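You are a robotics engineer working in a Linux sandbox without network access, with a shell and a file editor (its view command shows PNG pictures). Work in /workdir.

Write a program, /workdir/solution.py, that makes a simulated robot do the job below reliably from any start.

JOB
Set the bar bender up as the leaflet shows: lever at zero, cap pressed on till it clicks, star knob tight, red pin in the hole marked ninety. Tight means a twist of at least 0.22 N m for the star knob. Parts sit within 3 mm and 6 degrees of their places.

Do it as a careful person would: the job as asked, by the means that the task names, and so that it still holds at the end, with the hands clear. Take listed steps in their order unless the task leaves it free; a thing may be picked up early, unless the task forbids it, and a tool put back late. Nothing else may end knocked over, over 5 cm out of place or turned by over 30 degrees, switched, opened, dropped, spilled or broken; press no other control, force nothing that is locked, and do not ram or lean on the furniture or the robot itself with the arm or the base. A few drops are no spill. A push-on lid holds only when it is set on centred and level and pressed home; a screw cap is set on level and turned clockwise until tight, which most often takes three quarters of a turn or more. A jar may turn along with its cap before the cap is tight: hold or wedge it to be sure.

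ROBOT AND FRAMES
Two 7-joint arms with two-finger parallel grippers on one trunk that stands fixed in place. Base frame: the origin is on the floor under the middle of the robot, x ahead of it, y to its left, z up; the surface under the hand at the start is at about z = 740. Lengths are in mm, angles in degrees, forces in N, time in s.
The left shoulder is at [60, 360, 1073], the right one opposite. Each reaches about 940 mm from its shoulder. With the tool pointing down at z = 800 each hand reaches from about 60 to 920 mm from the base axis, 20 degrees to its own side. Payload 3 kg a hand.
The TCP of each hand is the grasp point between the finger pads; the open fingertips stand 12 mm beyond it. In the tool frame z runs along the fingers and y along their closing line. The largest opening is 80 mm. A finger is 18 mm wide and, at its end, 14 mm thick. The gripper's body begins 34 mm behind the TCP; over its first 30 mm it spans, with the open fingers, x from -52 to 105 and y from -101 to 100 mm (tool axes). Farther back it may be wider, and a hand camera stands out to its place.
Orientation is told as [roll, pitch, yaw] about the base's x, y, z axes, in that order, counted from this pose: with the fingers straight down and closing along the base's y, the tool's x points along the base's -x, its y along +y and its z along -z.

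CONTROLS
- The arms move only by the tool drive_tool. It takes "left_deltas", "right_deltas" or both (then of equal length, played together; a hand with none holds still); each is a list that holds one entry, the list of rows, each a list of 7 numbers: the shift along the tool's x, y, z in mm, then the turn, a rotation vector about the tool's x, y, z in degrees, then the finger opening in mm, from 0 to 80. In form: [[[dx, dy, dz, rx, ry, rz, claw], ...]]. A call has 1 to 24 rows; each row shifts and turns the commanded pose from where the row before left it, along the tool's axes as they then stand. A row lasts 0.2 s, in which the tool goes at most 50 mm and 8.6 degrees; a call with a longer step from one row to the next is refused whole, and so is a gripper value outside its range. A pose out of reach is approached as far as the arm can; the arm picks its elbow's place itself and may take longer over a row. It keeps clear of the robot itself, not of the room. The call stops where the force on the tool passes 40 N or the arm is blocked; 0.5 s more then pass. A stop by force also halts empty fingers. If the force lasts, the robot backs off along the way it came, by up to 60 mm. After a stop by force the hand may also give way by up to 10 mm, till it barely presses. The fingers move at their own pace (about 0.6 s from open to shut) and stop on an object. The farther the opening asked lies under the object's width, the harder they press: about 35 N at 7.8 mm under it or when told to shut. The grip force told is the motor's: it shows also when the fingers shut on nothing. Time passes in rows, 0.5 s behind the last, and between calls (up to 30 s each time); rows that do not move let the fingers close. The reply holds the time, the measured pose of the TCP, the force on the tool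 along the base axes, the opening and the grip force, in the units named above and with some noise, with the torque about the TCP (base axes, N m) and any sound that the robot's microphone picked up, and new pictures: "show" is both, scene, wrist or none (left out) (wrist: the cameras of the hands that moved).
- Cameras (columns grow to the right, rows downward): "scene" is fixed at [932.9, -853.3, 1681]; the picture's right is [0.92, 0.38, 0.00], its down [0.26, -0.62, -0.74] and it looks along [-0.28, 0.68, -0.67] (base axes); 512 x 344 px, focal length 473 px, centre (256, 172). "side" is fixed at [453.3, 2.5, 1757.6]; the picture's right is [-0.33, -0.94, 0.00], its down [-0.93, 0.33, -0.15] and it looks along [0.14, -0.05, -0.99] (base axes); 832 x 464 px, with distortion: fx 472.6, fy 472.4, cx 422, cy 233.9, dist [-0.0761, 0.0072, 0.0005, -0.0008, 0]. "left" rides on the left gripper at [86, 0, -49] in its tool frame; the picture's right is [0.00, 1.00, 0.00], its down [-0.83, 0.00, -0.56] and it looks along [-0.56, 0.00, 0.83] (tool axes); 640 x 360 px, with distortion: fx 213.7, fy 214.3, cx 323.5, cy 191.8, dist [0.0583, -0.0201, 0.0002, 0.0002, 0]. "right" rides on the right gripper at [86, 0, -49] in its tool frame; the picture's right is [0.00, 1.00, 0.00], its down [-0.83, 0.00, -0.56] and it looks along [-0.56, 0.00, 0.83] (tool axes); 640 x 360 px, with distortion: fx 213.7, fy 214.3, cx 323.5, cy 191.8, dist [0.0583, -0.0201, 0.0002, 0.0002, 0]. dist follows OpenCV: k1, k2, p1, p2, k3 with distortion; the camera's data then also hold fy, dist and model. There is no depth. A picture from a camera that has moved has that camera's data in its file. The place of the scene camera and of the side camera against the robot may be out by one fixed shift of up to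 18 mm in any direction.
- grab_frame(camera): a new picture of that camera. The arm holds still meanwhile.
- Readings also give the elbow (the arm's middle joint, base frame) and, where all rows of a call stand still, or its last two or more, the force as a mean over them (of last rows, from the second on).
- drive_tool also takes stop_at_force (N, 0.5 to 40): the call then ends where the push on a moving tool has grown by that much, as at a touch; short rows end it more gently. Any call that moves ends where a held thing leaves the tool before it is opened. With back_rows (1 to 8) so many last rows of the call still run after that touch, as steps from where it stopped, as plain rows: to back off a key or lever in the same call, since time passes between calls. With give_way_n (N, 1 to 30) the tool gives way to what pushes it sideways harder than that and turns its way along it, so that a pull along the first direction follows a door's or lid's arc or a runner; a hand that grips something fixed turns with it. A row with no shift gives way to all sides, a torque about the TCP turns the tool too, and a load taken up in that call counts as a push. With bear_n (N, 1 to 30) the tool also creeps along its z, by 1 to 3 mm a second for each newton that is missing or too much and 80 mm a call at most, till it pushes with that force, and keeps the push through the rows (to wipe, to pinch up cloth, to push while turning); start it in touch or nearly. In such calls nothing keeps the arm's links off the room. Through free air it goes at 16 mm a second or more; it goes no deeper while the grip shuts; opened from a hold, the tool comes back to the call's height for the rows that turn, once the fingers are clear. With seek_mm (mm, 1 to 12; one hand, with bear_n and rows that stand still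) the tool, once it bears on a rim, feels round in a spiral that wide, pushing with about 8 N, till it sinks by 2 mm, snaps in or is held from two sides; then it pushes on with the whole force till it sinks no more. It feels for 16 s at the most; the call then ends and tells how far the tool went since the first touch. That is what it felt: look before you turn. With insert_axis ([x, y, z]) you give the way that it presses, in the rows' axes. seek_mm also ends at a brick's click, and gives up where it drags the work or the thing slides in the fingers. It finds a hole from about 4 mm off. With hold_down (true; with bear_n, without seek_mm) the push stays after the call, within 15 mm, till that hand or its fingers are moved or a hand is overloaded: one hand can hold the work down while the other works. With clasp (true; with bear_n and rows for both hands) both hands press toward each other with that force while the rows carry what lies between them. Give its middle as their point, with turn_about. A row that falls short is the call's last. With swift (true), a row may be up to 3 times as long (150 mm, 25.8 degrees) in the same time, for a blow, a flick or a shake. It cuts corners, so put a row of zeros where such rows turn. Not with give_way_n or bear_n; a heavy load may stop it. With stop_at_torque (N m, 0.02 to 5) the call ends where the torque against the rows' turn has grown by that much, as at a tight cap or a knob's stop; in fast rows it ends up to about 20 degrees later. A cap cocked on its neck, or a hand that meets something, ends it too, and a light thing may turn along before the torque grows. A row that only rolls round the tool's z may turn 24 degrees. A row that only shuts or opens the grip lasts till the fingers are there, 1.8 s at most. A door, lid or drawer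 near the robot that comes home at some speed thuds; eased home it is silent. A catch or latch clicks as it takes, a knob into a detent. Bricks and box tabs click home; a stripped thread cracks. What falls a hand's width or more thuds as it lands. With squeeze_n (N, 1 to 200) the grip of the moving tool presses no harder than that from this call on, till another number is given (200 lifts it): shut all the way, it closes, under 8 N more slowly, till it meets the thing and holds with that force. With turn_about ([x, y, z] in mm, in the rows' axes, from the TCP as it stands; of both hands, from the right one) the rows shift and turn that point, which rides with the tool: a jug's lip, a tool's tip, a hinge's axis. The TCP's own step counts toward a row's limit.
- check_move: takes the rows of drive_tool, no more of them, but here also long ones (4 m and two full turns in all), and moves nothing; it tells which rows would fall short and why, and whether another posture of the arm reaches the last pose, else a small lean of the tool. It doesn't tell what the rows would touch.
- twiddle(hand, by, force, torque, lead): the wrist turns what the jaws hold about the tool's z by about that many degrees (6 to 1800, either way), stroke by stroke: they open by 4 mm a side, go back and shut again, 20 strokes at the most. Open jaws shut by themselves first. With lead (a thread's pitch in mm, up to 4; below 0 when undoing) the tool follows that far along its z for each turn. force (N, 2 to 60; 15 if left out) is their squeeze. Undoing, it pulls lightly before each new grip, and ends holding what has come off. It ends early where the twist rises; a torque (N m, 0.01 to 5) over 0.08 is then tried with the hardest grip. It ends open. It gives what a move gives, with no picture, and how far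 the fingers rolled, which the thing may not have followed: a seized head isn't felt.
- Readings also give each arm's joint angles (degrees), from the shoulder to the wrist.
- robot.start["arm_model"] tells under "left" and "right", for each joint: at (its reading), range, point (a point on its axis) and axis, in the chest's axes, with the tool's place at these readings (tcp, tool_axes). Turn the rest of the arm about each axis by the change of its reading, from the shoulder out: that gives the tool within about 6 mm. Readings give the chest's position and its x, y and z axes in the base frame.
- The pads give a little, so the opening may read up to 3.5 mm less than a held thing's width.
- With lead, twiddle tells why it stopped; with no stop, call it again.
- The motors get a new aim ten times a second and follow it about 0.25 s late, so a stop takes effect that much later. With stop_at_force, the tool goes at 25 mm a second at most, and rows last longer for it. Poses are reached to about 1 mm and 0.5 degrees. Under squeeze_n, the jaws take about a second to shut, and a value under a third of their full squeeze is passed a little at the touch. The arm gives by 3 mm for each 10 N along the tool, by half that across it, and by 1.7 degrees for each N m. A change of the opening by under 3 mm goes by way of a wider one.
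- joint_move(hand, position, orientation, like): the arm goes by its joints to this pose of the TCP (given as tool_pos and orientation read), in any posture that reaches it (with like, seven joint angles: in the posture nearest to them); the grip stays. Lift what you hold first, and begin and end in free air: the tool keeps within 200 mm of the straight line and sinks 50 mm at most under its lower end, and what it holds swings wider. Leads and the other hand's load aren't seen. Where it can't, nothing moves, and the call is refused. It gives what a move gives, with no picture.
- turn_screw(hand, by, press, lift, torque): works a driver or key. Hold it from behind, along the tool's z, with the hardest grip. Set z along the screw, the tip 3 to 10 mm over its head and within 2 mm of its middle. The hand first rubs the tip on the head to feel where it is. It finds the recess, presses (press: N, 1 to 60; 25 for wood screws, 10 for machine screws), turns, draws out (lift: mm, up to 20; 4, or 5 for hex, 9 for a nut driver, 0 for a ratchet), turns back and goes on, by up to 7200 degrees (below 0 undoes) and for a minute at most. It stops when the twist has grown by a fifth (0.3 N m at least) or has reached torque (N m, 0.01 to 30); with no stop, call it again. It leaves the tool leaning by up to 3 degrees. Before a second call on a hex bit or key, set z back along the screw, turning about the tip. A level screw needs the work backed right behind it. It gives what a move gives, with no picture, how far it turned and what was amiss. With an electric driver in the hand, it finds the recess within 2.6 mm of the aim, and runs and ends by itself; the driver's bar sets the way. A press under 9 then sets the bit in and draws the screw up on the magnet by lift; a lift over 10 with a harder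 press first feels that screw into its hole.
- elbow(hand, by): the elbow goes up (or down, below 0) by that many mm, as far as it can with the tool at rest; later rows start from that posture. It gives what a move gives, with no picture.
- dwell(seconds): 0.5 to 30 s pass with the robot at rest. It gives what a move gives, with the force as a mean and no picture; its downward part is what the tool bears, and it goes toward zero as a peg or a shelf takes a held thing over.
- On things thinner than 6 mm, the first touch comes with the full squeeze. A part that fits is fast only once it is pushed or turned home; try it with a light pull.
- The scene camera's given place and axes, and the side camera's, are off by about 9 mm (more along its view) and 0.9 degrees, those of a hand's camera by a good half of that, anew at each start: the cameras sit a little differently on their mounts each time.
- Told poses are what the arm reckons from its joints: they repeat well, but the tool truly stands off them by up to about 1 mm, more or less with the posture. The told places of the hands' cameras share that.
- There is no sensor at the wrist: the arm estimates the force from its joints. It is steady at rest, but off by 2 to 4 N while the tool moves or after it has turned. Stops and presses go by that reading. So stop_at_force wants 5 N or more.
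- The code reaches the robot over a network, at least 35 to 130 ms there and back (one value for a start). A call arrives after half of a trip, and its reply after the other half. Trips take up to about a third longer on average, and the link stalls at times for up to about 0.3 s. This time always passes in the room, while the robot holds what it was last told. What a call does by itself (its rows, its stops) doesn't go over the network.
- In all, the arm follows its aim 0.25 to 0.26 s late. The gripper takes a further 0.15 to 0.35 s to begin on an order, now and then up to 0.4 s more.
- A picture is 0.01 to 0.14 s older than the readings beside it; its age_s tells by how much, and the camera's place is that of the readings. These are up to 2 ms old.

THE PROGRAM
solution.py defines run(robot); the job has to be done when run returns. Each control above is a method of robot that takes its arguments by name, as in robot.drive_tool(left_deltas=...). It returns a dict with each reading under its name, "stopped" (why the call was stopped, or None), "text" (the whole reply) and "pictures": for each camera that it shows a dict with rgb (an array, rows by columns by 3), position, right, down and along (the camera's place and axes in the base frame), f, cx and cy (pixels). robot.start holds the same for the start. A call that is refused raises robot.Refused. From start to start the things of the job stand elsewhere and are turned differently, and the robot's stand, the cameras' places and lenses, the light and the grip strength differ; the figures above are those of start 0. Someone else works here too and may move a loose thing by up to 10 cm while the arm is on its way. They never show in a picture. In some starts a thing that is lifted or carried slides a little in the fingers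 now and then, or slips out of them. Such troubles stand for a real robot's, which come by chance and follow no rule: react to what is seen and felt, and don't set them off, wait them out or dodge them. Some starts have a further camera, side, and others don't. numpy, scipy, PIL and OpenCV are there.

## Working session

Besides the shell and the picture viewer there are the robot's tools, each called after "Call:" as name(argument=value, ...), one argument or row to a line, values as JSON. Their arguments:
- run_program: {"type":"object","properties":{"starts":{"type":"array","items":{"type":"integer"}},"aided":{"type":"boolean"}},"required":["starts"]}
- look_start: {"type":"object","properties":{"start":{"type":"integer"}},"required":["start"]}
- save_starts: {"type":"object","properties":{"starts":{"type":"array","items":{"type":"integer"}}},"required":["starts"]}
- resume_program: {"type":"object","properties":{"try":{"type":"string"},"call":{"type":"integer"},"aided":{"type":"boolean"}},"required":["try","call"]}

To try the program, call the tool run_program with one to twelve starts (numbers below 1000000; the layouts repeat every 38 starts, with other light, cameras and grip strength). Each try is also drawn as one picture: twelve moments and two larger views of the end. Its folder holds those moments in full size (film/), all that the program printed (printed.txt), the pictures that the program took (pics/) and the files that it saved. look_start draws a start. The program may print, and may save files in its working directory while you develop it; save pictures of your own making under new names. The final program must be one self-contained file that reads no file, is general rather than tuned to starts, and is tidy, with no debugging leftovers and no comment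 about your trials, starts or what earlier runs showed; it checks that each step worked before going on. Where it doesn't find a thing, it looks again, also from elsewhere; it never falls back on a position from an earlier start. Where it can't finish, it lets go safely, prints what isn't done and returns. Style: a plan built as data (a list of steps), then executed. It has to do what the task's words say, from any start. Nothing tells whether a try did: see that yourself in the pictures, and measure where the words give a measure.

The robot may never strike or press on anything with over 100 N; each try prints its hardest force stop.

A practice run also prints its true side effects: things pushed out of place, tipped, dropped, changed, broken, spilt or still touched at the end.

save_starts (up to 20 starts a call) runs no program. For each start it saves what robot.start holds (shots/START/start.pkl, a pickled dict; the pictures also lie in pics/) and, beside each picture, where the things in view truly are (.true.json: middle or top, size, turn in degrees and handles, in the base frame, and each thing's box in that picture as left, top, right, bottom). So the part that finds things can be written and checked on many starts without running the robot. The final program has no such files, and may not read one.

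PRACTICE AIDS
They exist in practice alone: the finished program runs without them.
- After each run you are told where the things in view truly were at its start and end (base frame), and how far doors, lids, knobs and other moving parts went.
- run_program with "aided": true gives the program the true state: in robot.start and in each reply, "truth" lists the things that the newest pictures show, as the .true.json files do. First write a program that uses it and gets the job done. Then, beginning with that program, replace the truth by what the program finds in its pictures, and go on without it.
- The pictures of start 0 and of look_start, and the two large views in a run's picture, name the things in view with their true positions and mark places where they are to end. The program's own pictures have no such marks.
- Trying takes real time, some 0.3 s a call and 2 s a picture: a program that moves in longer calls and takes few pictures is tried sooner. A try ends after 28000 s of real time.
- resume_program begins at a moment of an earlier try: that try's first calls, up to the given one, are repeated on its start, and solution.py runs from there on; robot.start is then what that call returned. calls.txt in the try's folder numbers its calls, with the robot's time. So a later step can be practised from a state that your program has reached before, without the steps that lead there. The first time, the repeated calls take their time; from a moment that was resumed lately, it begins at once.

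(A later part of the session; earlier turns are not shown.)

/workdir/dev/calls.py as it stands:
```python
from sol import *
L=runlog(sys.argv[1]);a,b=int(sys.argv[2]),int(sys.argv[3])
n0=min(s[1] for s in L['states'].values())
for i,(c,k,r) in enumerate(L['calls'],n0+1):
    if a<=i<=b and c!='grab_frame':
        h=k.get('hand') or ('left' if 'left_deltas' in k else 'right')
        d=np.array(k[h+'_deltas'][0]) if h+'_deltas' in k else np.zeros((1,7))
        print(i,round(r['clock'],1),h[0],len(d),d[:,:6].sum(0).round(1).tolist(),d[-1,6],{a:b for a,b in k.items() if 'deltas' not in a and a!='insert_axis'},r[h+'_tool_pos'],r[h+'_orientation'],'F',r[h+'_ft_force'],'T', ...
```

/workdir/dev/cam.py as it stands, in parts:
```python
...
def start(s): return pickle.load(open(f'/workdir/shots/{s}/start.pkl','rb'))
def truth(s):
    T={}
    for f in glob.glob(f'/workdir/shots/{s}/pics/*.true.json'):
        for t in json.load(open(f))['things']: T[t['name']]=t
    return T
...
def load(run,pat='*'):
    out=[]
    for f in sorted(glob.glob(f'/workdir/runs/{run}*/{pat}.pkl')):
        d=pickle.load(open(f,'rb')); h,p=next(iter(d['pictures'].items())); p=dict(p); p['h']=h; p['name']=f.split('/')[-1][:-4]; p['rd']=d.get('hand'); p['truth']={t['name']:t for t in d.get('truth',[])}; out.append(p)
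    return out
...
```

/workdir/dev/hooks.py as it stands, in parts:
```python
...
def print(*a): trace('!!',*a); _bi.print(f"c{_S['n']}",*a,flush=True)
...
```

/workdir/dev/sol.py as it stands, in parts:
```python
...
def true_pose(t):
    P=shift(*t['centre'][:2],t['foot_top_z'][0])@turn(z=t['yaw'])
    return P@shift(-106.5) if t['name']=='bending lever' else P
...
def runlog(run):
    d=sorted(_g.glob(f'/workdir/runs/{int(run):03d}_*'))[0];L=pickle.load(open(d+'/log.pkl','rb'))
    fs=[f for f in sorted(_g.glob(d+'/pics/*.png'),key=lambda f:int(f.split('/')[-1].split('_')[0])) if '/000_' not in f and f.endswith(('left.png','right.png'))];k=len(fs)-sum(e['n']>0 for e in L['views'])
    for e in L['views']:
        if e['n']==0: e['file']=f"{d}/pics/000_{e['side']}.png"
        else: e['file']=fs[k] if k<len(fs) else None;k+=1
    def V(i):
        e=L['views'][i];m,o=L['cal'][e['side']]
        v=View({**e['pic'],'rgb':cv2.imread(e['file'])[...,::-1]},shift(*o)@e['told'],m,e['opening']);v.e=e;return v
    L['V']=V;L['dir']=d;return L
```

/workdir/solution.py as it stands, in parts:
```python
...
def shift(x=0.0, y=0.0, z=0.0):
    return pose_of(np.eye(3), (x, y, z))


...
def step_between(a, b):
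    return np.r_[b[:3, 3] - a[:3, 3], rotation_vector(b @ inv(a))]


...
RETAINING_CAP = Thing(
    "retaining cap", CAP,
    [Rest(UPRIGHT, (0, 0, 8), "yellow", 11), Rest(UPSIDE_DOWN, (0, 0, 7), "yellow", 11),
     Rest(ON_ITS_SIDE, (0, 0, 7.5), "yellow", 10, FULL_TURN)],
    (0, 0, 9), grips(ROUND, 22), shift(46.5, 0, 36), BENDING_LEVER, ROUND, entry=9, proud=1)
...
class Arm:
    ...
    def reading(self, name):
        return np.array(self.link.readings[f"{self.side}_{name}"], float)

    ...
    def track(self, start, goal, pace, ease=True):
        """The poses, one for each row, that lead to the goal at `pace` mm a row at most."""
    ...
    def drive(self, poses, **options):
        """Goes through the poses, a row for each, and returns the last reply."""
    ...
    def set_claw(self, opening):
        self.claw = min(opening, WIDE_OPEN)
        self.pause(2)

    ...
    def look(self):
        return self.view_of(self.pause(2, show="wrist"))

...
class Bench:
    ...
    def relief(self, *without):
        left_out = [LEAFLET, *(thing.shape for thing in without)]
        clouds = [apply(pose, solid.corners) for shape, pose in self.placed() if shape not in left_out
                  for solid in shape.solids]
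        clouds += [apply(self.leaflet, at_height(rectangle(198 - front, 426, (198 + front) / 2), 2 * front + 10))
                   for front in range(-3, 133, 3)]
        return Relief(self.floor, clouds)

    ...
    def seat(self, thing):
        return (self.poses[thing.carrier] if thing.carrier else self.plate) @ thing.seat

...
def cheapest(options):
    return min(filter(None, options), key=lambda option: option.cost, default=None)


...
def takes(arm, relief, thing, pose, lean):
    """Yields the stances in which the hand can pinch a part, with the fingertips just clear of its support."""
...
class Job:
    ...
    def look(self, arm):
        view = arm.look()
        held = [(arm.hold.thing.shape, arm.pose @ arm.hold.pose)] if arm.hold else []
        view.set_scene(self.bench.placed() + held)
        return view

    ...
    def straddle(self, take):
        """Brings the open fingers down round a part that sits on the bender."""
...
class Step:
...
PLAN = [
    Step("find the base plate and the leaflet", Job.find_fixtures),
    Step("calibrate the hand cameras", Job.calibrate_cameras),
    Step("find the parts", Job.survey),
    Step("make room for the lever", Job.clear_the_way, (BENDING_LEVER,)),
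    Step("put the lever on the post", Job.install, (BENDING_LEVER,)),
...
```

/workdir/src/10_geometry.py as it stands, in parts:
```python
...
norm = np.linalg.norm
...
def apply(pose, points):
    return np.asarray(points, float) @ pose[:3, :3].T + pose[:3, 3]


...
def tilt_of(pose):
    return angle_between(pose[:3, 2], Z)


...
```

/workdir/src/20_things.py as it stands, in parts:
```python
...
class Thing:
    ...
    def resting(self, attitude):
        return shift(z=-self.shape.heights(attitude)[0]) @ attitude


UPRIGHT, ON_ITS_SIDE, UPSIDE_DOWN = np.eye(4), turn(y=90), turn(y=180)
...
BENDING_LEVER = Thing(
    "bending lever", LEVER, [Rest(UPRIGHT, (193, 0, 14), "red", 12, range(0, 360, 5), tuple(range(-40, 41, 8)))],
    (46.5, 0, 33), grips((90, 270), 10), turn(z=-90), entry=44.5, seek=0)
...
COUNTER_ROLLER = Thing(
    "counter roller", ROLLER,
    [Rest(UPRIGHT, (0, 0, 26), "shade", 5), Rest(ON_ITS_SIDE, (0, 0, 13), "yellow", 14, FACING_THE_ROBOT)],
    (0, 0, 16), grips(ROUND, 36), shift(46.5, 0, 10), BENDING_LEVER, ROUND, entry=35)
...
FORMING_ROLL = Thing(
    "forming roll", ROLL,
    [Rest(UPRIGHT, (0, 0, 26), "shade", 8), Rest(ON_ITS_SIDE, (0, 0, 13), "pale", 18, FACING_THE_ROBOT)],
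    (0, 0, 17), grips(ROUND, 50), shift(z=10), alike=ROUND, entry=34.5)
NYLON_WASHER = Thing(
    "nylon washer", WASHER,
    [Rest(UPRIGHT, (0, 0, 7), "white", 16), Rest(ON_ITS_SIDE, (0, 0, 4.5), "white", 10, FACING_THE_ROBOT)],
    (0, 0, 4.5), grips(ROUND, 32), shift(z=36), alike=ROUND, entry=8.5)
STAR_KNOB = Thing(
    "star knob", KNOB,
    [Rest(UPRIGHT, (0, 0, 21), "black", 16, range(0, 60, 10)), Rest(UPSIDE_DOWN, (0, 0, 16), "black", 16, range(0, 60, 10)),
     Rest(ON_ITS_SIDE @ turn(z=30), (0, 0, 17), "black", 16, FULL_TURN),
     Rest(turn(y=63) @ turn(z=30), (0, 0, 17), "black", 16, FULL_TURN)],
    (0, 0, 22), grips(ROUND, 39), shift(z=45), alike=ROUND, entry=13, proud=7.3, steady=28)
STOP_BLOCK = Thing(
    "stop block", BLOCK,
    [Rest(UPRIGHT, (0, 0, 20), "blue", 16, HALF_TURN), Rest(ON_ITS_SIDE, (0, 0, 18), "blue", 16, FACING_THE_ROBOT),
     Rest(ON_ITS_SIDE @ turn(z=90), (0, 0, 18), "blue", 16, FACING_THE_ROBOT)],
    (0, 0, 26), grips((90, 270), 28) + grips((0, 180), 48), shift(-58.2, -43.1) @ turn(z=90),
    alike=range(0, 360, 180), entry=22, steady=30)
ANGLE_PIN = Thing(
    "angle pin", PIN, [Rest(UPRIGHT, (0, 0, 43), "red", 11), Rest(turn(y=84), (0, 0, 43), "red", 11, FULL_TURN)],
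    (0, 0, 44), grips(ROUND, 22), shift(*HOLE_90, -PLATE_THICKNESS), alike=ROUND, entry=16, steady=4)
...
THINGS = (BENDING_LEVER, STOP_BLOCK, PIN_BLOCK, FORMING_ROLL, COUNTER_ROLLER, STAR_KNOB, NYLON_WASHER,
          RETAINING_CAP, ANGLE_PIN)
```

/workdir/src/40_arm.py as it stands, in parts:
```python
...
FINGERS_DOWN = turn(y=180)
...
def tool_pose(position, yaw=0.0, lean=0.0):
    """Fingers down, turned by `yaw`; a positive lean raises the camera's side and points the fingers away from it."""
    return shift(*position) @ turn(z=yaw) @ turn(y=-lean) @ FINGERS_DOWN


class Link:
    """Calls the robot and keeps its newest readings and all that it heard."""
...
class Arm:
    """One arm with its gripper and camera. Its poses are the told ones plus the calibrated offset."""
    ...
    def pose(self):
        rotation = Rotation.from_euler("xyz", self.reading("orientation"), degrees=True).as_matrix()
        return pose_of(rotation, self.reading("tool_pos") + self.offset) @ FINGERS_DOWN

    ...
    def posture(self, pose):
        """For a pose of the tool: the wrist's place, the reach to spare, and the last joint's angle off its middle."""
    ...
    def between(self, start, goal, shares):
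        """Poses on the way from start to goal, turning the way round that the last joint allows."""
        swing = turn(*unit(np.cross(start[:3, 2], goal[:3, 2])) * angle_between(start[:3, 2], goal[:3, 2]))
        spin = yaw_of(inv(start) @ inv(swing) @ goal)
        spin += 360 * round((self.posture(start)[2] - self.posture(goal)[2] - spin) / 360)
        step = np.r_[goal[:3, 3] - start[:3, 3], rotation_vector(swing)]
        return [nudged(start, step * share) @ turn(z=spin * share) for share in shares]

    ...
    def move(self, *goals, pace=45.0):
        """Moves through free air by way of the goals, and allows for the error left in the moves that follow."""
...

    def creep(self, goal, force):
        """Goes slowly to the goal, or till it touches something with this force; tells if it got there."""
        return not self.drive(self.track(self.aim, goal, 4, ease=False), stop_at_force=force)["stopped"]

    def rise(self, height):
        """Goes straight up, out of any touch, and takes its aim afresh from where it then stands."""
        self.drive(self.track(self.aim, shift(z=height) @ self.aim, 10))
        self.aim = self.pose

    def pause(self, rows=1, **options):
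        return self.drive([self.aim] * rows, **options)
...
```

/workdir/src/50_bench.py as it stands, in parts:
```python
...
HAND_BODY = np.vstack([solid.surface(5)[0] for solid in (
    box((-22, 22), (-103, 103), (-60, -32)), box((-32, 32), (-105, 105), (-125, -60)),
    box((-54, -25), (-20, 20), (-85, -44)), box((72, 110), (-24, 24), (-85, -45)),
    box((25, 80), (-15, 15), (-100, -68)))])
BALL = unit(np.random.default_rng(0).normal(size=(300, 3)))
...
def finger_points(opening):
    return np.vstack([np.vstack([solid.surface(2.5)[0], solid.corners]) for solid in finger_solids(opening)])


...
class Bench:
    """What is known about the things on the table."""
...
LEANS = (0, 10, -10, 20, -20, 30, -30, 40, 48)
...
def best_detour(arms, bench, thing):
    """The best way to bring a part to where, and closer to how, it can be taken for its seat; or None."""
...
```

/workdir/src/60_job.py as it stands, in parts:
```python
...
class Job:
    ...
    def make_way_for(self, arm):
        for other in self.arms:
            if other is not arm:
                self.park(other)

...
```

```bash
cd /workdir && grep -h -E "heard|twist|press" runs/017_start*/trace.txt | grep -v "== step" | cut -c1-230; grep -h "cap" runs/017_start8/trace.txt | cut -c1-200
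```

```text
233s c105 v31   * drive_tool {'bear_n': 18}  {'heard': 'snap'} [-4.9, 4.2, 17.1] [-0.21, 0.1, 0.06] 0.00
233s c105 v31 press [0.98 -0.32 -2.62 -0.09 0.05 0.30] [-4.90 4.20 17.10]
542s c190 v45   * twiddle {'hand': 'right', 'by': 900, 'force': 20, 'torque': 0.308, 'lead': 1.25} the twist at the wrist rose to the torque asked for {'fingers rolled': 354.0, 'strokes': 5} [-0.3, -0.9, -1.2] [0.0, 0.05, -0.01] 5
559s c205 v45 twist -0.02 [0.50 -0.06 0.26 0.78]
450s c208 v51   * drive_tool {'bear_n': 18} row 3 (right hand): the force on the tool passed its limit at 40 N (the readings are from after the stop) {'heard': 'snap'} [0.4, 0.6, 0.5] [0.12, 0.08, -0.03] 0.30
450s c208 v51 press [0.46 1.09 -2.25 -0.15 -0.16 0] [0.40 0.60 0.50]
765s c300 v68   * twiddle {'hand': 'right', 'by': 900, 'force': 20, 'torque': 0.308, 'lead': 1.25} the twist at the wrist rose to the torque asked for {'fingers rolled': 354.0, 'strokes': 5} [-3.0, -0.3, -1.7] [0.0, -0.29, 0.09] 5
780s c314 v68 twist 0.10 [0.37 0.46 0.55]
264s c119 v34   * drive_tool {'bear_n': 18}  {'heard': 'snap'} [-9.7, 5.6, 18.4] [-0.05, 0.11, -0.2] 0.00
264s c119 v34 press [0.66 -0.36 -1.98 -0.05 -0.09 0.20] [-9.70 5.60 18.40]
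632s c229 v55   * twiddle {'hand': 'right', 'by': 900, 'force': 20, 'torque': 0.308, 'lead': 1.25} the twist at the wrist rose to the torque asked for {'fingers rolled': 368.0, 'strokes': 5} [-3.5, -1.3, 0.3] [0.47, -0.29, 0.08] 5
650s c245 v55 twist -0.02 [-0.07 0.27 0.29 0.09 0.57]
240s c101 v32   * drive_tool {}  {'heard': 'snap'} [0.2, -0.1, -0.5] [0.04, 0.0, 0.03] 30.00
259s c108 v33 press [0.02 0.19 -0.85 -0.04 -0.14 0] [-8.10 -4.00 18.10]
563s c184 v46   * twiddle {'hand': 'right', 'by': 900, 'force': 20, 'torque': 0.308, 'lead': 1.25} the twist at the wrist rose to the torque asked for {'fingers rolled': 364.0, 'strokes': 5} [0.0, 1.5, 0.5] [-0.22, 0.02, 0.02] 58.
580s c198 v46 twist -0.02 [0.42 0.32 0.23]
100s c34 v17 find retaining cap 0.74 <740.6 240.9 739.5 yaw -0.0> False E[-0.4 -0.1 -0.1]
203s c81 v29 == step 7 put the cap on the stud
217s c89 v30 follow retaining cap 0.84 0.84 [-0.36 -0.31 0 0 0 0] E[-0.7 -0.4 -0.1]
222s c92 v31 follow retaining cap 0.73 0.64 [0.03 0.09 0 0 0 0] E[-0.7 -0.3 -0.1]
242s c103 v33 on seat retaining cap 0.85 0.67 [0.10 -0.16 1.64 0 0 0] E[-0.0 0.3 -0.4]
242s c103 v33 == step 8 press the cap till it clicks
264s c111 v34 on seat retaining cap 0.71 0.49 [0.16 -0.01 1.58 0 0 0] E[-1.0 0.4 -0.5]
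664s c247 v59 on seat retaining cap 0.57 0.41 [0.13 -0.08 1.11 0 0 0] E[-1.0 0.5 -0.9]
```

```bash
cd /workdir && sed -n '/step 4/,/step 9/p' runs/017_start8/trace.txt | cut -c1-230; cd dev; sed -i "s#d=sorted(_g.glob(f'/workdir/runs/{int(run):03d}_\*'))\[0\]#r,_,st=str(run).partition('.');d=sorted(_g.glob(f'/workdir/runs/{int(r):03d}_start{st or \"*\"}'))[0]#" sol.py; python3 calls.py 17.8 94 110; python3 -c "
from sol import *
for run in ('17.8','17.1','17.4'):
  L=runlog(run)
  for i,e in enumerate(L['views']):
    if 29<=i<=36: print(run,i,[(t['centre'],t['foot_top_z'],t['tilt']) for n,t in e['truth'].items() if n in('retaining cap','counter roller')])
print(e['truth']['retaining cap'])
"
```

```text
128s c38 v19 == step 4 put the lever on the post
128s c38 v19 plan right 3.96 <684.8 -277.1 775.5 yaw 84.5 lean 0 v> 28 <654.6 -66.3 791.5 yaw 0.0 lean -0 v>
136s c44 v20 follow bending lever 0.82 0.82 [0.05 -0.27 0 0 0 0.39] E[-0.4 -0.4 0.0 yaw -0.1]
136s c44 v20 follow pin block 0.56 0.56 [0.03 -0.76 0 0 0 0.05] E[-0.1 -0.4 -0.5]
141s c47 v21 follow bending lever 0.78 0.76 [0.02 0.29 0 0 0 0.02] E[-0.4 -0.1 0.0 yaw -0.1]
145s c49 v21 grip 9.90 44.3 [-0.27 0.44 3.15]
152s c51 v22 hold 0.73 [0.87 0.99 -0.40 -0.18 0 -1.17] 9.90 E[0.3 0.6 -0.8 yaw 0.0] plate [0.23 -0.10 -0.04]
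156s c54 v22 line [-0.36 -0.51 -0.25 0.08 0.20 -0.37]
159s c55 v22 down [0.84 -0.11 0.25 -0.12 0.10 0.23] [-0.20 -1.50 1.50]
164s c58 v23 on seat bending lever 0.79 0.60 [0.25 -0.20 0 0 0 0.23] E[0.3 -0.5 0.0 yaw 0.2]
164s c58 v23 == step 5 set the lever to zero
170s c61 v25 on seat bending lever 0.83 0.64 [0.02 -0.29 0 0 0 0.27] E[0.2 -0.6 0.0 yaw 0.3]
170s c61 v25 == step 6 put the counter roller on the lever's stud
170s c61 v25 plan right 4.50 <795.3 -58.6 758.5 yaw 0.0 lean 0 v> 54 <654.9 -66.6 784.5 yaw 50.3 lean -0 v>
176s c67 v26 follow counter roller 0.78 0.78 [-0.20 0.19 0 0 0 0] E[-0.9 0.5 -0.5]
180s c70 v27 follow counter roller 0.79 0.81 [0.32 0.03 0 0 0 0] E[-0.6 0.6 -0.5]
185s c72 v27 grip 35.00 44.3 [-0.80 0.22 3.45]
190s c74 v28 hold 0.89 [-0.66 0.31 -0.28 0.06 0.13 0] 35.00 E[0.1 0.8 -0.7] plate [0.12 -0.07 0.06]
195s c77 v28 line [-0.29 -0.04 0.48 -0.03 -0.31 -0.29]
197s c78 v28 down [0.11 0.16 0.28 0.02 -0.09 0.11] [-2.00 -1.80 4.20]
203s c81 v29 on seat counter roller 0.80 0.60 [0.01 -0.02 0 0 0 0] E[-0.1 0.4 -0.5]
203s c81 v29 == step 7 put the cap on the stud
203s c81 v29 plan left 2.23 <740.6 240.9 754.3 yaw -10.0 lean 0 v> 40 <654.9 -66.6 806.3 yaw -9.7 lean 0 v>
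217s c89 v30 follow retaining cap 0.84 0.84 [-0.36 -0.31 0 0 0 0] E[-0.7 -0.4 -0.1]
217s c89 v30 follow star knob 0.89 0.89 [-0.20 -0.21 0 0 0 -0.56] E[-0.0 -0.8 -0.5]
222s c92 v31 follow retaining cap 0.73 0.64 [0.03 0.09 0 0 0 0] E[-0.7 -0.3 -0.1]
226s c94 v31 grip 21.10 43.9 [-0.14 0.73 5.07]
232s c96 v32 hold 0.56 [0.02 0.02 -0.46 0.01 -0.03 0] 21.10 E[-1.2 0.1 -0.4] plate [-0.05 -0.07 0]
236s c99 v32 line [0.16 -0.19 -0.04 -0.01 -0.03 0.21]
238s c100 v32   * drive_tool {'stop_at_force': 8} row 3 (left hand): touch {} [0.5, -0.2, 0.3] [-0.02, -0.04, 0.09] 21.10
238s c100 v32 down [-0.14 -0.19 0.76 -0.01 -0.03 -0.29] [0.50 -0.20 0.30]
240s c101 v32   * drive_tool {}  {'heard': 'snap'} [0.2, -0.1, -0.5] [0.04, 0.0, 0.03] 30.00
242s c103 v33 on seat retaining cap 0.85 0.67 [0.10 -0.16 1.64 0 0 0] E[-0.0 0.3 -0.4]
242s c103 v33 == step 8 press the cap till it clicks
259s c108 v33 press [0.02 0.19 -0.85 -0.04 -0.14 0] [-8.10 -4.00 18.10]
264s c111 v34 on seat retaining cap 0.71 0.49 [0.16 -0.01 1.58 0 0 0] E[-1.0 0.4 -0.5]
264s c111 v34 == step 9 put the forming roll on the post
94 225.6 l 2 [0.0, 0.0, 0.0, 0.0, 0.0, 0.0] 0.0 {} [740.3, 239.7, 754.0] [0.0, 0.0, -10.2] F [-0.4, 0.4, 1.4] T [-0.17, -0.1, 0.11] 21.1 43.9
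95 231.2 l 23 [31.1, -317.3, -84.3, 0.0, 0.0, -0.1] 0.0 {} [655.1, -67.2, 838.4] [0.0, 0.0, -10.2] F [0.3, 0.8, 1.2] T [-0.04, 0.08, -0.01] 21.1 44.7
96 232.3 l 2 [0.0, 0.0, 0.0, 0.0, 0.0, 0.0] 0.0 {'show': 'wrist'} [655.0, -67.2, 838.2] [0.0, 0.0, -10.2] F [0.2, 0.7, 1.4] T [-0.14, 0.07, -0.01] 21.1 43.8
97 234.0 l 5 [0.1, 0.2, 10.1, -0.0, 0.0, -0.2] 0.0 {} [655.1, -67.1, 828.2] [0.0, 0.0, -9.7] F [-0.3, 0.4, 0.9] T [-0.01, -0.16, 0.11] 21.1 44.1
98 235.3 l 3 [0.1, 0.2, 5.8, -0.0, 0.0, 0.1] 0.0 {} [655.0, -66.9, 822.1] [0.0, 0.0, -9.7] F [-0.8, 0.6, 1.1] T [-0.08, -0.22, 0.09] 21.1 43.6
99 236.5 l 3 [-0.0, 0.1, 5.7, -0.0, 0.0, 0.1] 0.0 {} [655.2, -67.0, 816.5] [0.0, 0.0, -9.7] F [-0.5, 1.6, 0.7] T [-0.21, -0.07, 0.12] 21.1 44.6
100 238.0 l 3 [0.1, 0.1, 12.0, -0.0, 0.0, 0.1] 0.0 {'stop_at_force': 8} [654.9, -67.0, 807.3] [0.0, 0.0, -10.2] F [0.5, -0.2, 0.3] T [-0.02, -0.04, 0.09] 21.1 43.9
101 239.5 l 2 [0.0, 0.0, 0.0, 0.0, 0.0, 0.0] 30.0 {} [654.9, -67.0, 807.3] [0.0, 0.0, -10.2] F [0.2, -0.1, -0.5] T [0.04, 0.0, 0.03] 30.0 0.0
102 241.5 l 7 [0.0, 0.0, -50.0, 0.0, 0.0, 0.0] 30.0 {} [655.2, -67.1, 857.4] [0.0, 0.0, -10.2] F [-0.1, -0.5, -0.2] T [0.11, -0.09, -0.29] 30.0 0.0
103 242.5 l 2 [0.0, 0.0, 0.0, 0.0, 0.0, 0.0] 30.0 {'show': 'wrist'} [655.2, -67.2, 857.2] [0.0, 0.0, -10.2] F [-0.2, -0.8, 0.1] T [0.08, -0.07, -0.21] 30.0 0.0
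104 248.2 l 21 [319.3, 568.7, -212.5, 0.0, 0.0, -10.2] 30.0 {} [389.2, 529.2, 1072.4] [-0.1, 0.1, 0.2] F [0.0, -1.6, 0.2] T [0.25, -0.06, -0.17] 30.0 0.1
105 252.7 r 18 [-364.8, 380.8, 208.7, 0.1, -0.0, -30.0] 0.0 {} [654.8, -65.8, 861.4] [0.0, 0.1, 30.1] F [0.9, -0.3, -0.6] T [-0.11, 0.02, -0.09] 0.0 31.2
106 254.3 r 5 [0.3, -0.2, 15.3, 0.0, -0.1, 0.1] 0.0 {} [654.7, -66.2, 846.6] [0.0, 0.0, 30.0] F [0.6, -1.5, 1.1] T [0.12, -0.02, -0.1] 0.0 31.0
107 256.3 r 7 [0.1, -0.0, 25.4, 0.0, 0.0, 0.0] 0.0 {'stop_at_force': 12} [654.4, -65.9, 821.2] [0.0, 0.0, 30.0] F [0.2, 1.3, 2.5] T [-0.19, 0.07, 0.17] 0.0 30.5
108 259.0 r 10 [0.0, 0.0, 0.0, 0.0, 0.0, 0.0] 0.0 {'bear_n': 18} [654.6, -66.1, 820.1] [-0.1, -0.1, 30.0] F [-8.1, -4.0, 18.1] T [-0.19, 0.12, 0.03] 0.0 30.9
109 261.0 r 7 [-0.1, -0.1, -50.0, 0.0, 0.0, 0.0] 0.0 {} [654.4, -66.1, 861.0] [0.0, 0.0, 30.0] F [0.3, 2.1, -0.7] T [-0.21, 0.02, -0.11] 0.0 30.9
110 262.6 r 2 [0.0, 0.0, 0.0, 0.0, 0.0, 0.0] 80.0 {} [654.3, -66.1, 861.3] [0.0, 0.0, 30.0] F [-0.6, 2.0, -2.2] T [-0.28, -0.09, -0.02] 79.8 0.0
17.8 29 [([655.0, -67.0, 779.0], [766.0, 792.0], 0), ([741.0, 241.0, 747.0], [740.0, 755.0], 0)]
17.8 30 [([655.0, -67.0, 779.0], [766.0, 792.0], 0), ([741.0, 241.0, 747.0], [740.0, 755.0], 0)]
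17.8 31 [([655.0, -67.0, 779.0], [766.0, 792.0], 0), ([741.0, 241.0, 747.0], [740.0, 755.0], 0)]
17.8 32 [([655.0, -67.0, 779.0], [766.0, 792.0], 0), ([656.0, -67.0, 832.0], [824.0, 839.0], 0)]
17.8 33 [([655.0, -67.0, 779.0], [766.0, 792.0], 0), ([655.0, -67.0, 801.0], [793.0, 808.0], 0)]
17.8 34 [([655.0, -67.0, 779.0], [766.0, 792.0], 0), ([656.0, -67.0, 801.0], [793.0, 808.0], 0)]
17.8 35 [([655.0, -67.0, 779.0], [766.0, 792.0], 0), ([656.0, -67.0, 801.0], [793.0, 808.0], 0)]
17.8 36 [([655.0, -67.0, 779.0], [766.0, 792.0], 0), ([656.0, -67.0, 801.0], [793.0, 808.0], 0)]
17.1 29 [([655.0, 33.0, 779.0], [766.0, 792.0], 0), ([572.0, 396.0, 747.0], [740.0, 755.0], 0)]
17.1 30 [([655.0, 33.0, 779.0], [766.0, 792.0], 0), ([654.0, 33.0, 833.0], [825.0, 840.0], 0)]
17.1 31 [([655.0, 33.0, 779.0], [766.0, 792.0], 0), ([655.0, 33.0, 801.0], [793.0, 808.0], 0)]
17.1 32 [([655.0, 33.0, 779.0], [766.0, 792.0], 0), ([655.0, 33.0, 800.0], [792.0, 807.0], 0)]
17.1 33 [([655.0, 33.0, 779.0], [766.0, 792.0], 0), ([655.0, 33.0, 800.0], [792.0, 807.0], 0)]
17.1 34 [([655.0, 33.0, 779.0], [766.0, 792.0], 0), ([655.0, 33.0, 800.0], [792.0, 807.0], 0)]
17.1 35 [([655.0, 33.0, 779.0], [766.0, 792.0], 0), ([655.0, 33.0, 800.0], [792.0, 807.0], 0)]
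17.1 36 [([655.0, 33.0, 779.0], [766.0, 792.0], 0), ([655.0, 33.0, 800.0], [792.0, 807.0], 0)]
17.4 29 [([704.0, -15.0, 839.0], [826.0, 852.0], 0), ([667.0, 299.0, 747.0], [740.0, 755.0], 0)]
17.4 30 [([705.0, -16.0, 779.0], [766.0, 792.0], 0), ([667.0, 299.0, 747.0], [740.0, 755.0], 0)]
17.4 31 [([705.0, -16.0, 779.0], [766.0, 792.0], 0), ([667.0, 299.0, 747.0], [740.0, 755.0], 0)]
17.4 32 [([705.0, -16.0, 779.0], [766.0, 792.0], 0), ([667.0, 299.0, 747.0], [740.0, 755.0], 0)]
17.4 33 [([705.0, -16.0, 779.0], [766.0, 792.0], 0), ([705.0, -15.0, 833.0], [825.0, 841.0], 0)]
17.4 34 [([705.0, -16.0, 779.0], [766.0, 792.0], 0), ([705.0, -17.0, 801.0], [793.0, 808.0], 0)]
17.4 35 [([705.0, -17.0, 779.0], [766.0, 792.0], 0), ([705.0, -17.0, 800.0], [792.0, 807.0], 0)]
17.4 36 [([705.0, -17.0, 779.0], [766.0, 792.0], 0), ([705.0, -17.0, 800.0], [792.0, 807.0], 0)]
{'name': 'retaining cap', 'centre': [705.0, -17.0, 800.0], 'size': [22.0, 22.0, 15.0], 'yaw': 15.0, 'tilt': 0, 'foot_top_z': [792.0, 807.0]}
```

```bash
cd /workdir && cat > dev/x1.py <<'E'

def _x(self):
    bench=self.bench; thing=RETAINING_CAP; seat=bench.seat(thing)
    take=cheapest(takes(self.arms[0],bench.relief(thing),thing,shift(z=1.5)@seat,0)); arm=take.arm
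    self.straddle(take); arm.set_claw(0)
    def ft(l):
        arm.look(); print(l,arm.reading('ft_force'),arm.opening,step_between(take.pose,arm.pose)[:3],[(t['centre'],t['foot_top_z']) for n,t in _S['T'].items() if n in ('retaining cap','counter roller')],self.link.sounds)
    ft('shut')
    for z in (1,2,3,4,5,6,8,3,0,-2,-4,-6,-8,-10,-2):
        arm.drive(arm.track(arm.aim,shift(z=z)@take.pose,0.7)); ft(z)
    arm.set_claw(30); ft('open')
PLAN[8:]=[Step('x',_x)]
E
cat > build.sh <<'E'
cd /workdir; cat src/*.py $EXTRA dev/hooks.py > solution.py
if [ -n "$1" ]; then python3 -c "
import pickle,glob
r,_,st='$1'.partition('.')
f=glob.glob('runs/%03d_start%s/log.pkl'%(int(r),st or '*'))[0]
s=pickle.load(open(f,'rb'))['states'][$2]
open('solution.py','a').write('_RESUME=%r\n'%(s,));print(f,'resume at call',s[1])"; fi
python3 -c "import solution"
E
EXTRA=dev/x1.py sh build.sh 17.8 8
```

```text
runs/017_start8/log.pkl resume at call 103
```

Call:
resume_program(
  try="017_start8",
  call=103,
  aided=true,
)

```text
start 8: the program ran to its end; ended at 303 s after 39 calls; force stops 0; side effects: none; picture: runs/018_start8/film.png
truly, at the start (base frame, mm): bending lever middle [745.0, -282.0, 762.0], turned -5.0 degrees; counter roller middle [796.0, -59.0, 753.0], turned -107.0 degrees; forming roll middle [530.0, 285.0, 753.0], turned 82.0 degrees; nylon washer middle [797.0, 94.0, 744.0], turned 24.0 degrees; stop block middle [497.0, -165.0, 758.0], turned -4.0 degrees; angle pin middle [731.0, -475.0, 768.0], turned 128.0 degrees; retaining cap middle [741.0, 241.0, 747.0], turned -75.0 degrees; star knob middle [722.0, 369.0, 754.0], turned -45.0 degrees; pin block middle [705.0, -370.0, 755.0], turned -90.0 degrees
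truly, at the end (base frame, mm): bending lever middle [655.0, -126.0, 778.0], turned -90.0 degrees; counter roller middle [655.0, -67.0, 779.0], turned -56.0 degrees; forming roll middle [530.0, 285.0, 753.0], turned 82.0 degrees; nylon washer middle [797.0, 94.0, 744.0], turned 24.0 degrees; stop block middle [497.0, -165.0, 758.0], turned -4.0 degrees; angle pin middle [731.0, -475.0, 768.0], turned 128.0 degrees; retaining cap middle [655.0, -67.0, 800.0], turned -76.0 degrees; star knob middle [722.0, 369.0, 754.0], turned -45.0 degrees
c108 shut [-0.5 -0.8 -0.7] 21.1 [-0.05  0.31  0.07] [([655.0, -67.0, 779.0], [766.0, 792.0]), ([656.0, -67.0, 801.0], [794.0, 809.0])] 
c110 1 [ 0.7 -0.7 -1.8] 21.1 [0.05 0.41 0.17] [([655.0, -67.0, 779.0], [766.0, 792.0]), ([656.0, -66.0, 801.0], [794.0, 809.0])] 
c112 2 [ 0.3 -1.  -3.8] 21.1 [-0.05  0.41  0.47] [([655.0, -67.0, 779.0], [766.0, 793.0]), ([656.0, -66.0, 801.0], [794.0, 809.0])] 
c114 3 [ 0.1 -2.3 -5.4] 21.1 [-0.35  0.11  1.27] [([655.0, -67.0, 780.0], [767.0, 794.0]), ([656.0, -67.0, 802.0], [795.0, 810.0])] 
c116 4 [ 0.1 -1.1 -1.3] 20.9 [-0.25  0.31  3.17] [([655.0, -67.0, 779.0], [766.0, 792.0]), ([656.0, -67.0, 804.0], [796.0, 812.0])] pop
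c118 5 [-0.1 -1.3 -1.5] 20.9 [-0.05  0.11  4.37] [([655.0, -67.0, 779.0], [766.0, 792.0]), ([656.0, -67.0, 805.0], [797.0, 813.0])] pop
c120 6 [-0.2 -1.  -1.5] 20.9 [-0.05  0.21  5.17] [([655.0, -67.0, 779.0], [766.0, 792.0]), ([656.0, -67.0, 806.0], [798.0, 814.0])] pop
c122 8 [-0.1 -1.1 -1.9] 20.9 [-0.05  0.31  7.47] [([655.0, -67.0, 779.0], [766.0, 792.0]), ([656.0, -67.0, 808.0], [801.0, 816.0])] pop
c124 3 [ 0.2 -0.6 -1.2] 20.9 [-0.05  0.51  2.67] [([655.0, -67.0, 779.0], [766.0, 792.0]), ([656.0, -67.0, 804.0], [796.0, 811.0])] pop
c126 0 [-2.4  0.1  0.4] 20.9 [ 0.25 -0.09  0.07] [([655.0, -67.0, 779.0], [766.0, 792.0]), ([656.0, -67.0, 801.0], [793.0, 809.0])] pop
c128 -2 [-1.5 -0.1  2.4] 20.9 [ 0.15 -0.19 -0.03] [([655.0, -67.0, 779.0], [766.0, 792.0]), ([656.0, -67.0, 801.0], [793.0, 809.0])] pop
c130 -4 [-3.3  1.2  6.2] 20.9 [ 0.15 -0.29 -0.23] [([655.0, -67.0, 779.0], [766.0, 792.0]), ([656.0, -67.0, 801.0], [793.0, 808.0])] pop
c132 -6 [-5.7  3.   9.2] 20.9 [-0.35  0.01 -1.23] [([655.0, -67.0, 779.0], [766.0, 792.0]), ([655.0, -67.0, 800.0], [792.0, 807.0])] popsnap
c134 -8 [-5.7  3.6 12. ] 20.9 [-0.35  0.01 -1.23] [([655.0, -67.0, 779.0], [766.0, 792.0]), ([655.0, -67.0, 800.0], [792.0, 807.0])] popsnap
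c136 -10 [-7.2  5.2 15.7] 20.9 [-0.35  0.01 -1.23] [([655.0, -67.0, 779.0], [766.0, 792.0]), ([655.0, -67.0, 800.0], [792.0, 807.0])] popsnap
c138 -2 [-0.5 -0.2  1.4] 20.9 [-0.35  0.01 -1.23] [([655.0, -67.0, 779.0], [766.0, 792.0]), ([655.0, -67.0, 800.0], [792.0, 807.0])] popsnap
c140 open [ 0.4 -1.1 -1.7] 29.8 [-0.35 -0.09 -2.03] [([655.0, -67.0, 779.0], [766.0, 792.0]), ([655.0, -67.0, 800.0], [792.0, 807.0])] popsnap
c142 The bar bender is set up.
c142 real 101 cpu 3
```

```bash
cd /workdir && cat >> dev/sol.py <<'E'
class FakeRobot:
    Refused=ValueError
    def __init__(s,k): s.start=pickle.load(open(f'/workdir/shots/{k}/start.pkl','rb'))
_FIX=pickle.load(open('/workdir/dev/fix.pkl','rb'))
ORDER=(BENDING_LEVER,COUNTER_ROLLER,RETAINING_CAP,FORMING_ROLL,NYLON_WASHER,STAR_KNOB,STOP_BLOCK,ANGLE_PIN)
def world(k,upto=None):
    link=Link(FakeRobot(k));arms=[Arm(link,s) for s in('left','right')];b=Bench()
    b.plate=shift(*_FIX[k][0],756);b.leaflet=_FIX[k][1];T=truth(k)
    for t in THINGS:
        if t.name in T: b.poses[t]=true_pose(T[t.name])
    for t in ORDER:
        if upto is None or t is upto: break
        b.poses[t]=b.seat(t)
    return arms,b
def fp(a):
    b=a@FINGERS_DOWN; return f"<{a[0,3]:.0f} {a[1,3]:.0f} {a[2,3]:.1f} yaw {np.degrees(np.arctan2(-b[0,1],b[1,1])):.0f} lean {np.degrees(np.arcsin(b[2,0])):.0f}>"
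def ft(t): return t and f"{t.take.arm.side} cost {t.cost:.1f} take {fp(t.take.pose)} {t.take.cost:.1f} leave {fp(t.leave.pose)} {t.leave.cost:.1f} tilt {tilt_of(t.goal):.0f}"
E
cat > dev/t12.py <<'E'
from sol import *
arms,b=world(2,RETAINING_CAP);th=RETAINING_CAP
b.poses[th]=shift(480,0,740)@th.resting(UPSIDE_DOWN)
rel=b.relief(th)
for lean in LEANS+(-25,-28,44,52,56):
    ts=list(takes(arms[0],rel,th,b.poses[th],lean));print(lean,len(ts),ts and (fp(cheapest(ts).pose),round(cheapest(ts).cost,1)))
print(ft(best_detour(arms,b,th)))
E
cd dev; python3 t12.py; sed -n '/step 3/,/step 4/p;/step 9/,/step 11/p' ../runs/017_start4/trace.txt | cut -c1-170 | grep -v follow
```

```text
0 30 ('<480 0 754.8 yaw -40 lean 0>', np.float64(0.6))
10 31 ('<480 0 756.2 yaw -40 lean 10>', np.float64(1.9))
-10 31 ('<480 -0 756.2 yaw -40 lean -10>', np.float64(1.9))
20 30 ('<479 1 757.2 yaw -40 lean 20>', np.float64(3.1))
-20 32 ('<481 -1 757.2 yaw -40 lean -20>', np.float64(3.1))
30 30 ('<479 1 757.7 yaw -40 lean 30>', np.float64(4.4))
-30 32 ('<481 -1 757.7 yaw -40 lean -30>', np.float64(4.4))
40 0 []
48 0 []
-25 32 ('<481 -1 757.5 yaw -40 lean -25>', np.float64(3.7))
-28 32 ('<481 -1 757.6 yaw -40 lean -28>', np.float64(4.1))
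44 0 []
52 0 []
56 0 []
right cost 62.7 take <480 -0 756.2 yaw 40 lean 10> 1.9 leave <480 -0 757.7 yaw 0 lean 0> 0.8 tilt 170
97s c34 v17 == step 3 make room for the lever
97s c34 v17 plan right 1.34 <733.1 -160.5 769.1 yaw 37.4 lean 0 v> 46 <490.0 -40.0 769.1 yaw 30.0 lean -0 v>
131s c45 v19 grip 28.10 42.9 [0.31 0.25 2.24]
144s c51 v20 == step 4 put the lever on the post
268s c122 v35 == step 9 put the forming roll on the post
268s c122 v35 plan right 1.60 <463.9 93.9 760.1 yaw 80.0 lean 0 v> 68 <704.5 30.4 786.1 yaw 80.0 lean 0 v>
291s c135 v37 grip 49.50 43.5 [0.20 -0.13 3.04]
294s c136 v37   * drive_tool {} row 11 (right hand): the held thing left the tool {} [-1.4, -0.1, -0.2] [-0.02, -0.2, 0.04] 0.00
294s c136 v37 !! Trying to put the forming roll on the post: the right hand fell short by 175 mm (stopped in row 11 (right hand): the held thing left the tool; the comman
303s c140 v39 find forming roll 0.74 <469.2 92.5 740.1 yaw -0.0> True E[-0.8 0.5 0.1]
303s c140 v39 plan right 1.60 <469.2 92.5 760.1 yaw 80.0 lean 0 v> 68 <704.5 30.4 786.1 yaw 80.0 lean 0 v>
321s c151 v41 grip 49.10 42.9 [0.33 0.18 3.64]
327s c153 v42 hold 0.94 [0.17 0.30 -0.27 0.03 -0.16 0] 49.10 E[-0.1 0.4 0.2 tilt 0/1] plate [-0.05 -0.16 -0.02]
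331s c156 v42 line [0.30 -0.11 -0.23 0.10 0.26 0.09]
334s c157 v42 down [0.10 -0.01 0.47 0.05 -0.04 0.09] [-3.10 -1.10 0.80]
339s c160 v43 on seat forming roll 0.81 0.60 [0.13 -0.05 0 0 0 0] E[-0.3 0.3 0.1]
339s c160 v43 == step 10 put the washer on the post
339s c160 v43 plan left 2.28 <603.4 201.5 754.9 yaw -40.0 lean 0 v> 50 <704.5 30.4 806.9 yaw -40.0 lean 0 v>
362s c173 v45 grip 30.00 42.6 [0.08 -0.40 10.72]
365s c174 v45   * drive_tool {} row 8 (left hand): the held thing left the tool {} [-1.0, -0.4, -3.2] [0.04, 0.06, -0.2] 0.00
365s c174 v45 !! Trying to put the washer on the post: the left hand fell short by 179 mm (stopped in row 8 (left hand): the held thing left the tool; the commanded pose 
374s c178 v47 find nylon washer 0.84 <603.7 201.2 740.1 yaw -0.0> True E[-0.3 0.2 0.6]
374s c178 v47 plan left 2.28 <603.7 201.2 754.9 yaw -40.0 lean 0 v> 50 <704.5 30.4 806.9 yaw -40.0 lean 0 v>
391s c189 v49 grip 30.00 42.9 [0.48 -0.22 10.42]
396s c191 v50 hold 0.82 [-0.77 -0.27 0.03 -0.05 0.10 0] 30.00 E[0.2 -0.1 0.1] plate [-0.04 0.05 -0.02]
400s c194 v50 line [0.41 -0.19 -0.13 -0.40 0.07 -0.01]
402s c195 v50 down [0.21 -0.79 0.07 -0.03 -0.11 -0.01] [1.50 -1.50 4.70]
406s c198 v51 on seat nylon washer 0.88 0.70 [-0.16 -0.12 0 0 0 0] E[-0.6 0.2 0.6]
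406s c198 v51 == step 11 put the star knob on the post
```

```bash
cd /workdir && python3 - <<'E'
p='/workdir/src/40_arm.py'; s=open(p).read()
s=s.replace("a positive lean raises the camera's side and points the fingers away from it.","a positive lean tips the hand over to its camera's side.")
a=s.index("    def creep("); b=s.index("    def rise(")
s=s[:a]+'''    def creep(self, goal, force):
        """Goes to the goal, very slowly at both ends, or till it is pushed with this force; tells if it got there."""
        length = max(norm((goal - self.aim)[:3, 3]), 1)
        marks = [0]
        while marks[-1] < length:
            marks.append(marks[-1] + (4 if 3 < marks[-1] < length - 7 else 1))
        poses = self.between(self.aim, goal, np.minimum(marks[1:], length) / length)
        return not self.drive(poses, stop_at_force=force)["stopped"]

'''+s[b:]
open(p,'w').write(s)
E
cat > dev/x1.py <<'E'

def _x(self):
    bench=self.bench; arm=self.arms[0]; self.make_way_for(arm); arm.claw=40
    for yaw,lean in ((0,24),(0,32),(0,42),(-90,32),(-90,-45),(-90,-55),(-90,-65),(-180,-45),(-180,-55),(0,-40)):
        p=tool_pose((450,60,740),yaw,lean)
        pts=[apply(p,finger_points(40)),apply(p,HAND_BODY),arm.posture(p)[0]+75*BALL]
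        need=[740-q[:,2].min() for q in pts]
        try:
            arm.move(shift(z=110)@p,pace=25); arm.move(shift(z=max(need)+25)@p,pace=15)
            arm.drive(arm.track(arm.aim,shift(z=8)@p,1.5,ease=False),stop_at_force=7)
            print(yaw,lean,'model',np.round(need,1),'touch at',round(arm.pose[2,3]-bench.floor,1),arm.reading('joint angles').round(),arm.reading('elbow').round(),round(arm.posture(p)[2]))
        except Setback as e: print(yaw,lean,e)
        arm.rise(70)
PLAN[3:]=[Step('x',_x)]
E
EXTRA=dev/x1.py sh build.sh 17.8 3
```

```text
runs/017_start8/log.pkl resume at call 38
```

Call:
resume_program(
  try="017_start8",
  call=38,
  aided=true,
)

```text
start 8: the program ran to its end; ended at 269 s after 46 calls; force stops 0; side effects: none; picture: runs/019_start8/film.png
truly, at the start (base frame, mm): bending lever middle [745.0, -282.0, 762.0], turned -5.0 degrees; counter roller middle [796.0, -59.0, 753.0], turned -107.0 degrees; forming roll middle [530.0, 285.0, 753.0], turned 82.0 degrees; nylon washer middle [797.0, 94.0, 744.0], turned 24.0 degrees; stop block middle [497.0, -165.0, 758.0], turned -4.0 degrees; angle pin middle [731.0, -475.0, 768.0], turned 128.0 degrees; retaining cap middle [741.0, 241.0, 747.0], turned -75.0 degrees; star knob middle [722.0, 369.0, 754.0], turned -45.0 degrees; pin block middle [705.0, -370.0, 755.0], turned -90.0 degrees
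truly, at the end (base frame, mm): bending lever middle [745.0, -282.0, 762.0], turned -5.0 degrees; counter roller middle [796.0, -59.0, 753.0], turned -107.0 degrees; forming roll middle [530.0, 285.0, 753.0], turned 82.0 degrees; nylon washer middle [797.0, 94.0, 744.0], turned 24.0 degrees; stop block middle [497.0, -165.0, 758.0], turned -4.0 degrees; angle pin middle [731.0, -475.0, 768.0], turned 128.0 degrees; retaining cap middle [741.0, 241.0, 747.0], turned -75.0 degrees; star knob middle [722.0, 369.0, 754.0], turned -45.0 degrees
c43 0 24 model [ 14.6   3.6 -92.1] touch at 15.2 [ -21.   47.   53.  135. -110.   44.  119.] [ 332.  392. 1250.] 97
c47 0 32 model [ 14.9  20.1 -76.4] touch at 15.0 [ -32.   64.   64.  139. -126.   65.  119.] [ 353.  459. 1177.] 104
c52 0 42 model [ 14.9  40.1 -56.9] touch at 26.6 [ -38.   78.   68.  144. -141.   82.  116.] [ 355.  495. 1111.] 113
c56 -90 32 model [ 14.9  20.1 -88.7] touch at 15.1 [-51.  81.  60. 133. -98.  31. -11.] [ 316.  562. 1081.] -30
c60 -90 -45 model [  14.8    6.9 -117.1] touch at 15.3 [ -1.  63.  55. 106. -69.  97.  -1.] [ 364.  296. 1174.] 2
c64 -90 -55 model [ 14.3  18.8 -95.1] touch at 16.6 [  7.  65.  51.  98. -67. 106.  -2.] [ 358.  259. 1160.] 0
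c68 -90 -65 model [ 13.2  30.2 -65.7] touch at 28.0 [ 14.  67.  48.  92. -65. 116.  -4.] [ 349.  227. 1146.] -3
c72 -180 -45 model [ 14.8   6.9 -51.1] touch at 15.1 [ -20.   52.   56.  141. -133.   66.  -43.] [ 343.  390. 1232.] -64
c76 -180 -55 model [ 14.3  18.8 -32. ] touch at 16.8 [ -14.   51.   53.  142. -139.   76.  -36.] [ 344.  364. 1234.] -55
c81 0 -40 model [  15.     0.8 -132.2] touch at 15.3 [-26.  72.  62. 107. -40.  76.  58.] [ 373.  432. 1132.] 76
c84 The bar bender is set up.
c84 real 106 cpu 2
```

```bash
cd /workdir && grep -E "find|mount|fixtures|leaflet" runs/017_start8/trace.txt | cut -c1-170; sed -n '/step 9/,/step 10/p' runs/017_start1/trace.txt | cut -c1-200 | head -8
```

```text
0s c0 v1 == step 0 find the base plate and the leaflet
0s c0 v1 fixtures 0.80 <649.1 -20.0 757.0 yaw 0.1> 0.82 <853.0 10.2 734.8 yaw 1.7 tilt 2>
52s c17 v9 mount 9 [-8.02 0.32 2.25 0.08 0.16 0.20] <654.9 -20.0 755.9 yaw -0.0> 0.19
100s c34 v17 mount 9 [2.34 0.90 -4.01 -0.72 -0.07 -0.33] <654.3 -19.5 755.1 yaw 0.1> 0.20
100s c34 v17 == step 2 find the parts
100s c34 v17 leaflet <849.2 16.7 744.4 yaw 1.8>
100s c34 v17 find bending lever 0.75 <638.5 -272.6 739.5 yaw -5.5> False E[-0.5 -0.9 0.0 yaw -0.5]
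100s c34 v17 find stop block 0.29 <316.9 -660.0 739.5 yaw 87.3> False E[-180.1 -495.0 -0.5 yaw -88.7]
100s c34 v17 find pin block 0.60 <704.9 -369.6 739.5 yaw 0.1> False E[-0.1 0.4 -0.5]
100s c34 v17 find forming roll 0.69 <529.4 285.3 739.5 yaw 0.0> False E[-0.6 0.3 -0.5]
100s c34 v17 find counter roller 0.72 <795.3 -58.6 739.5 yaw 0.0> False E[-0.7 0.4 -0.5]
100s c34 v17 find star knob 0.69 <722.2 368.4 739.5 yaw 15.2> False E[0.2 -0.6 -0.5]
100s c34 v17 find nylon washer 0.83 <797.5 94.2 739.5 yaw 0.0> False E[0.5 0.2 0.0]
100s c34 v17 find retaining cap 0.74 <740.6 240.9 739.5 yaw -0.0> False E[-0.4 -0.1 -0.1]
100s c34 v17 find angle pin 0.83 <731.0 -474.7 739.5 yaw 0.0> False E[0.0 0.3 -0.5]
128s c38 v19 find stop block 0.83 <496.1 -166.3 739.2 yaw -4.2> True E[-0.8 -1.0 -0.9 yaw -0.2]
237s c108 v32 == step 9 put the forming roll on the post
237s c108 v32 plan right 1.54 <464.6 229.7 759.8 yaw 80.0 lean 0 v> 68 <654.8 80.1 785.8 yaw 80.0 lean 0 v>
252s c116 v33 follow forming roll 0.70 0.78 [2.17 5.62 -5.87 3.95 -1.38 0.05] E[1.5 5.4 -6.1 tilt 4/0]
252s c116 v33 follow nylon washer 0.79 0.79 [0.15 0.09 0 0 0 0] E[-0.2 0.2 0.3]
252s c116 v33 !! Trying to put the forming roll on the post: the forming roll or a thing beside it lies differently now.
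252s c116 v33 plan right 2.04 <466.4 234.1 753.9 yaw 70.1 lean 0 v> 68 <654.9 80.3 785.8 yaw 80.0 lean -4 v>
257s c122 v34 follow forming roll 0.82 0.82 [0.86 -0.54 0 -0.09 -0.23 -0.02] E[2.3 4.9 -6.1 tilt 4/0]
257s c122 v34 follow nylon washer 0.79 0.79 [-0.05 0 0 0 0 0] E[-0.3 0.2 0.3]
```

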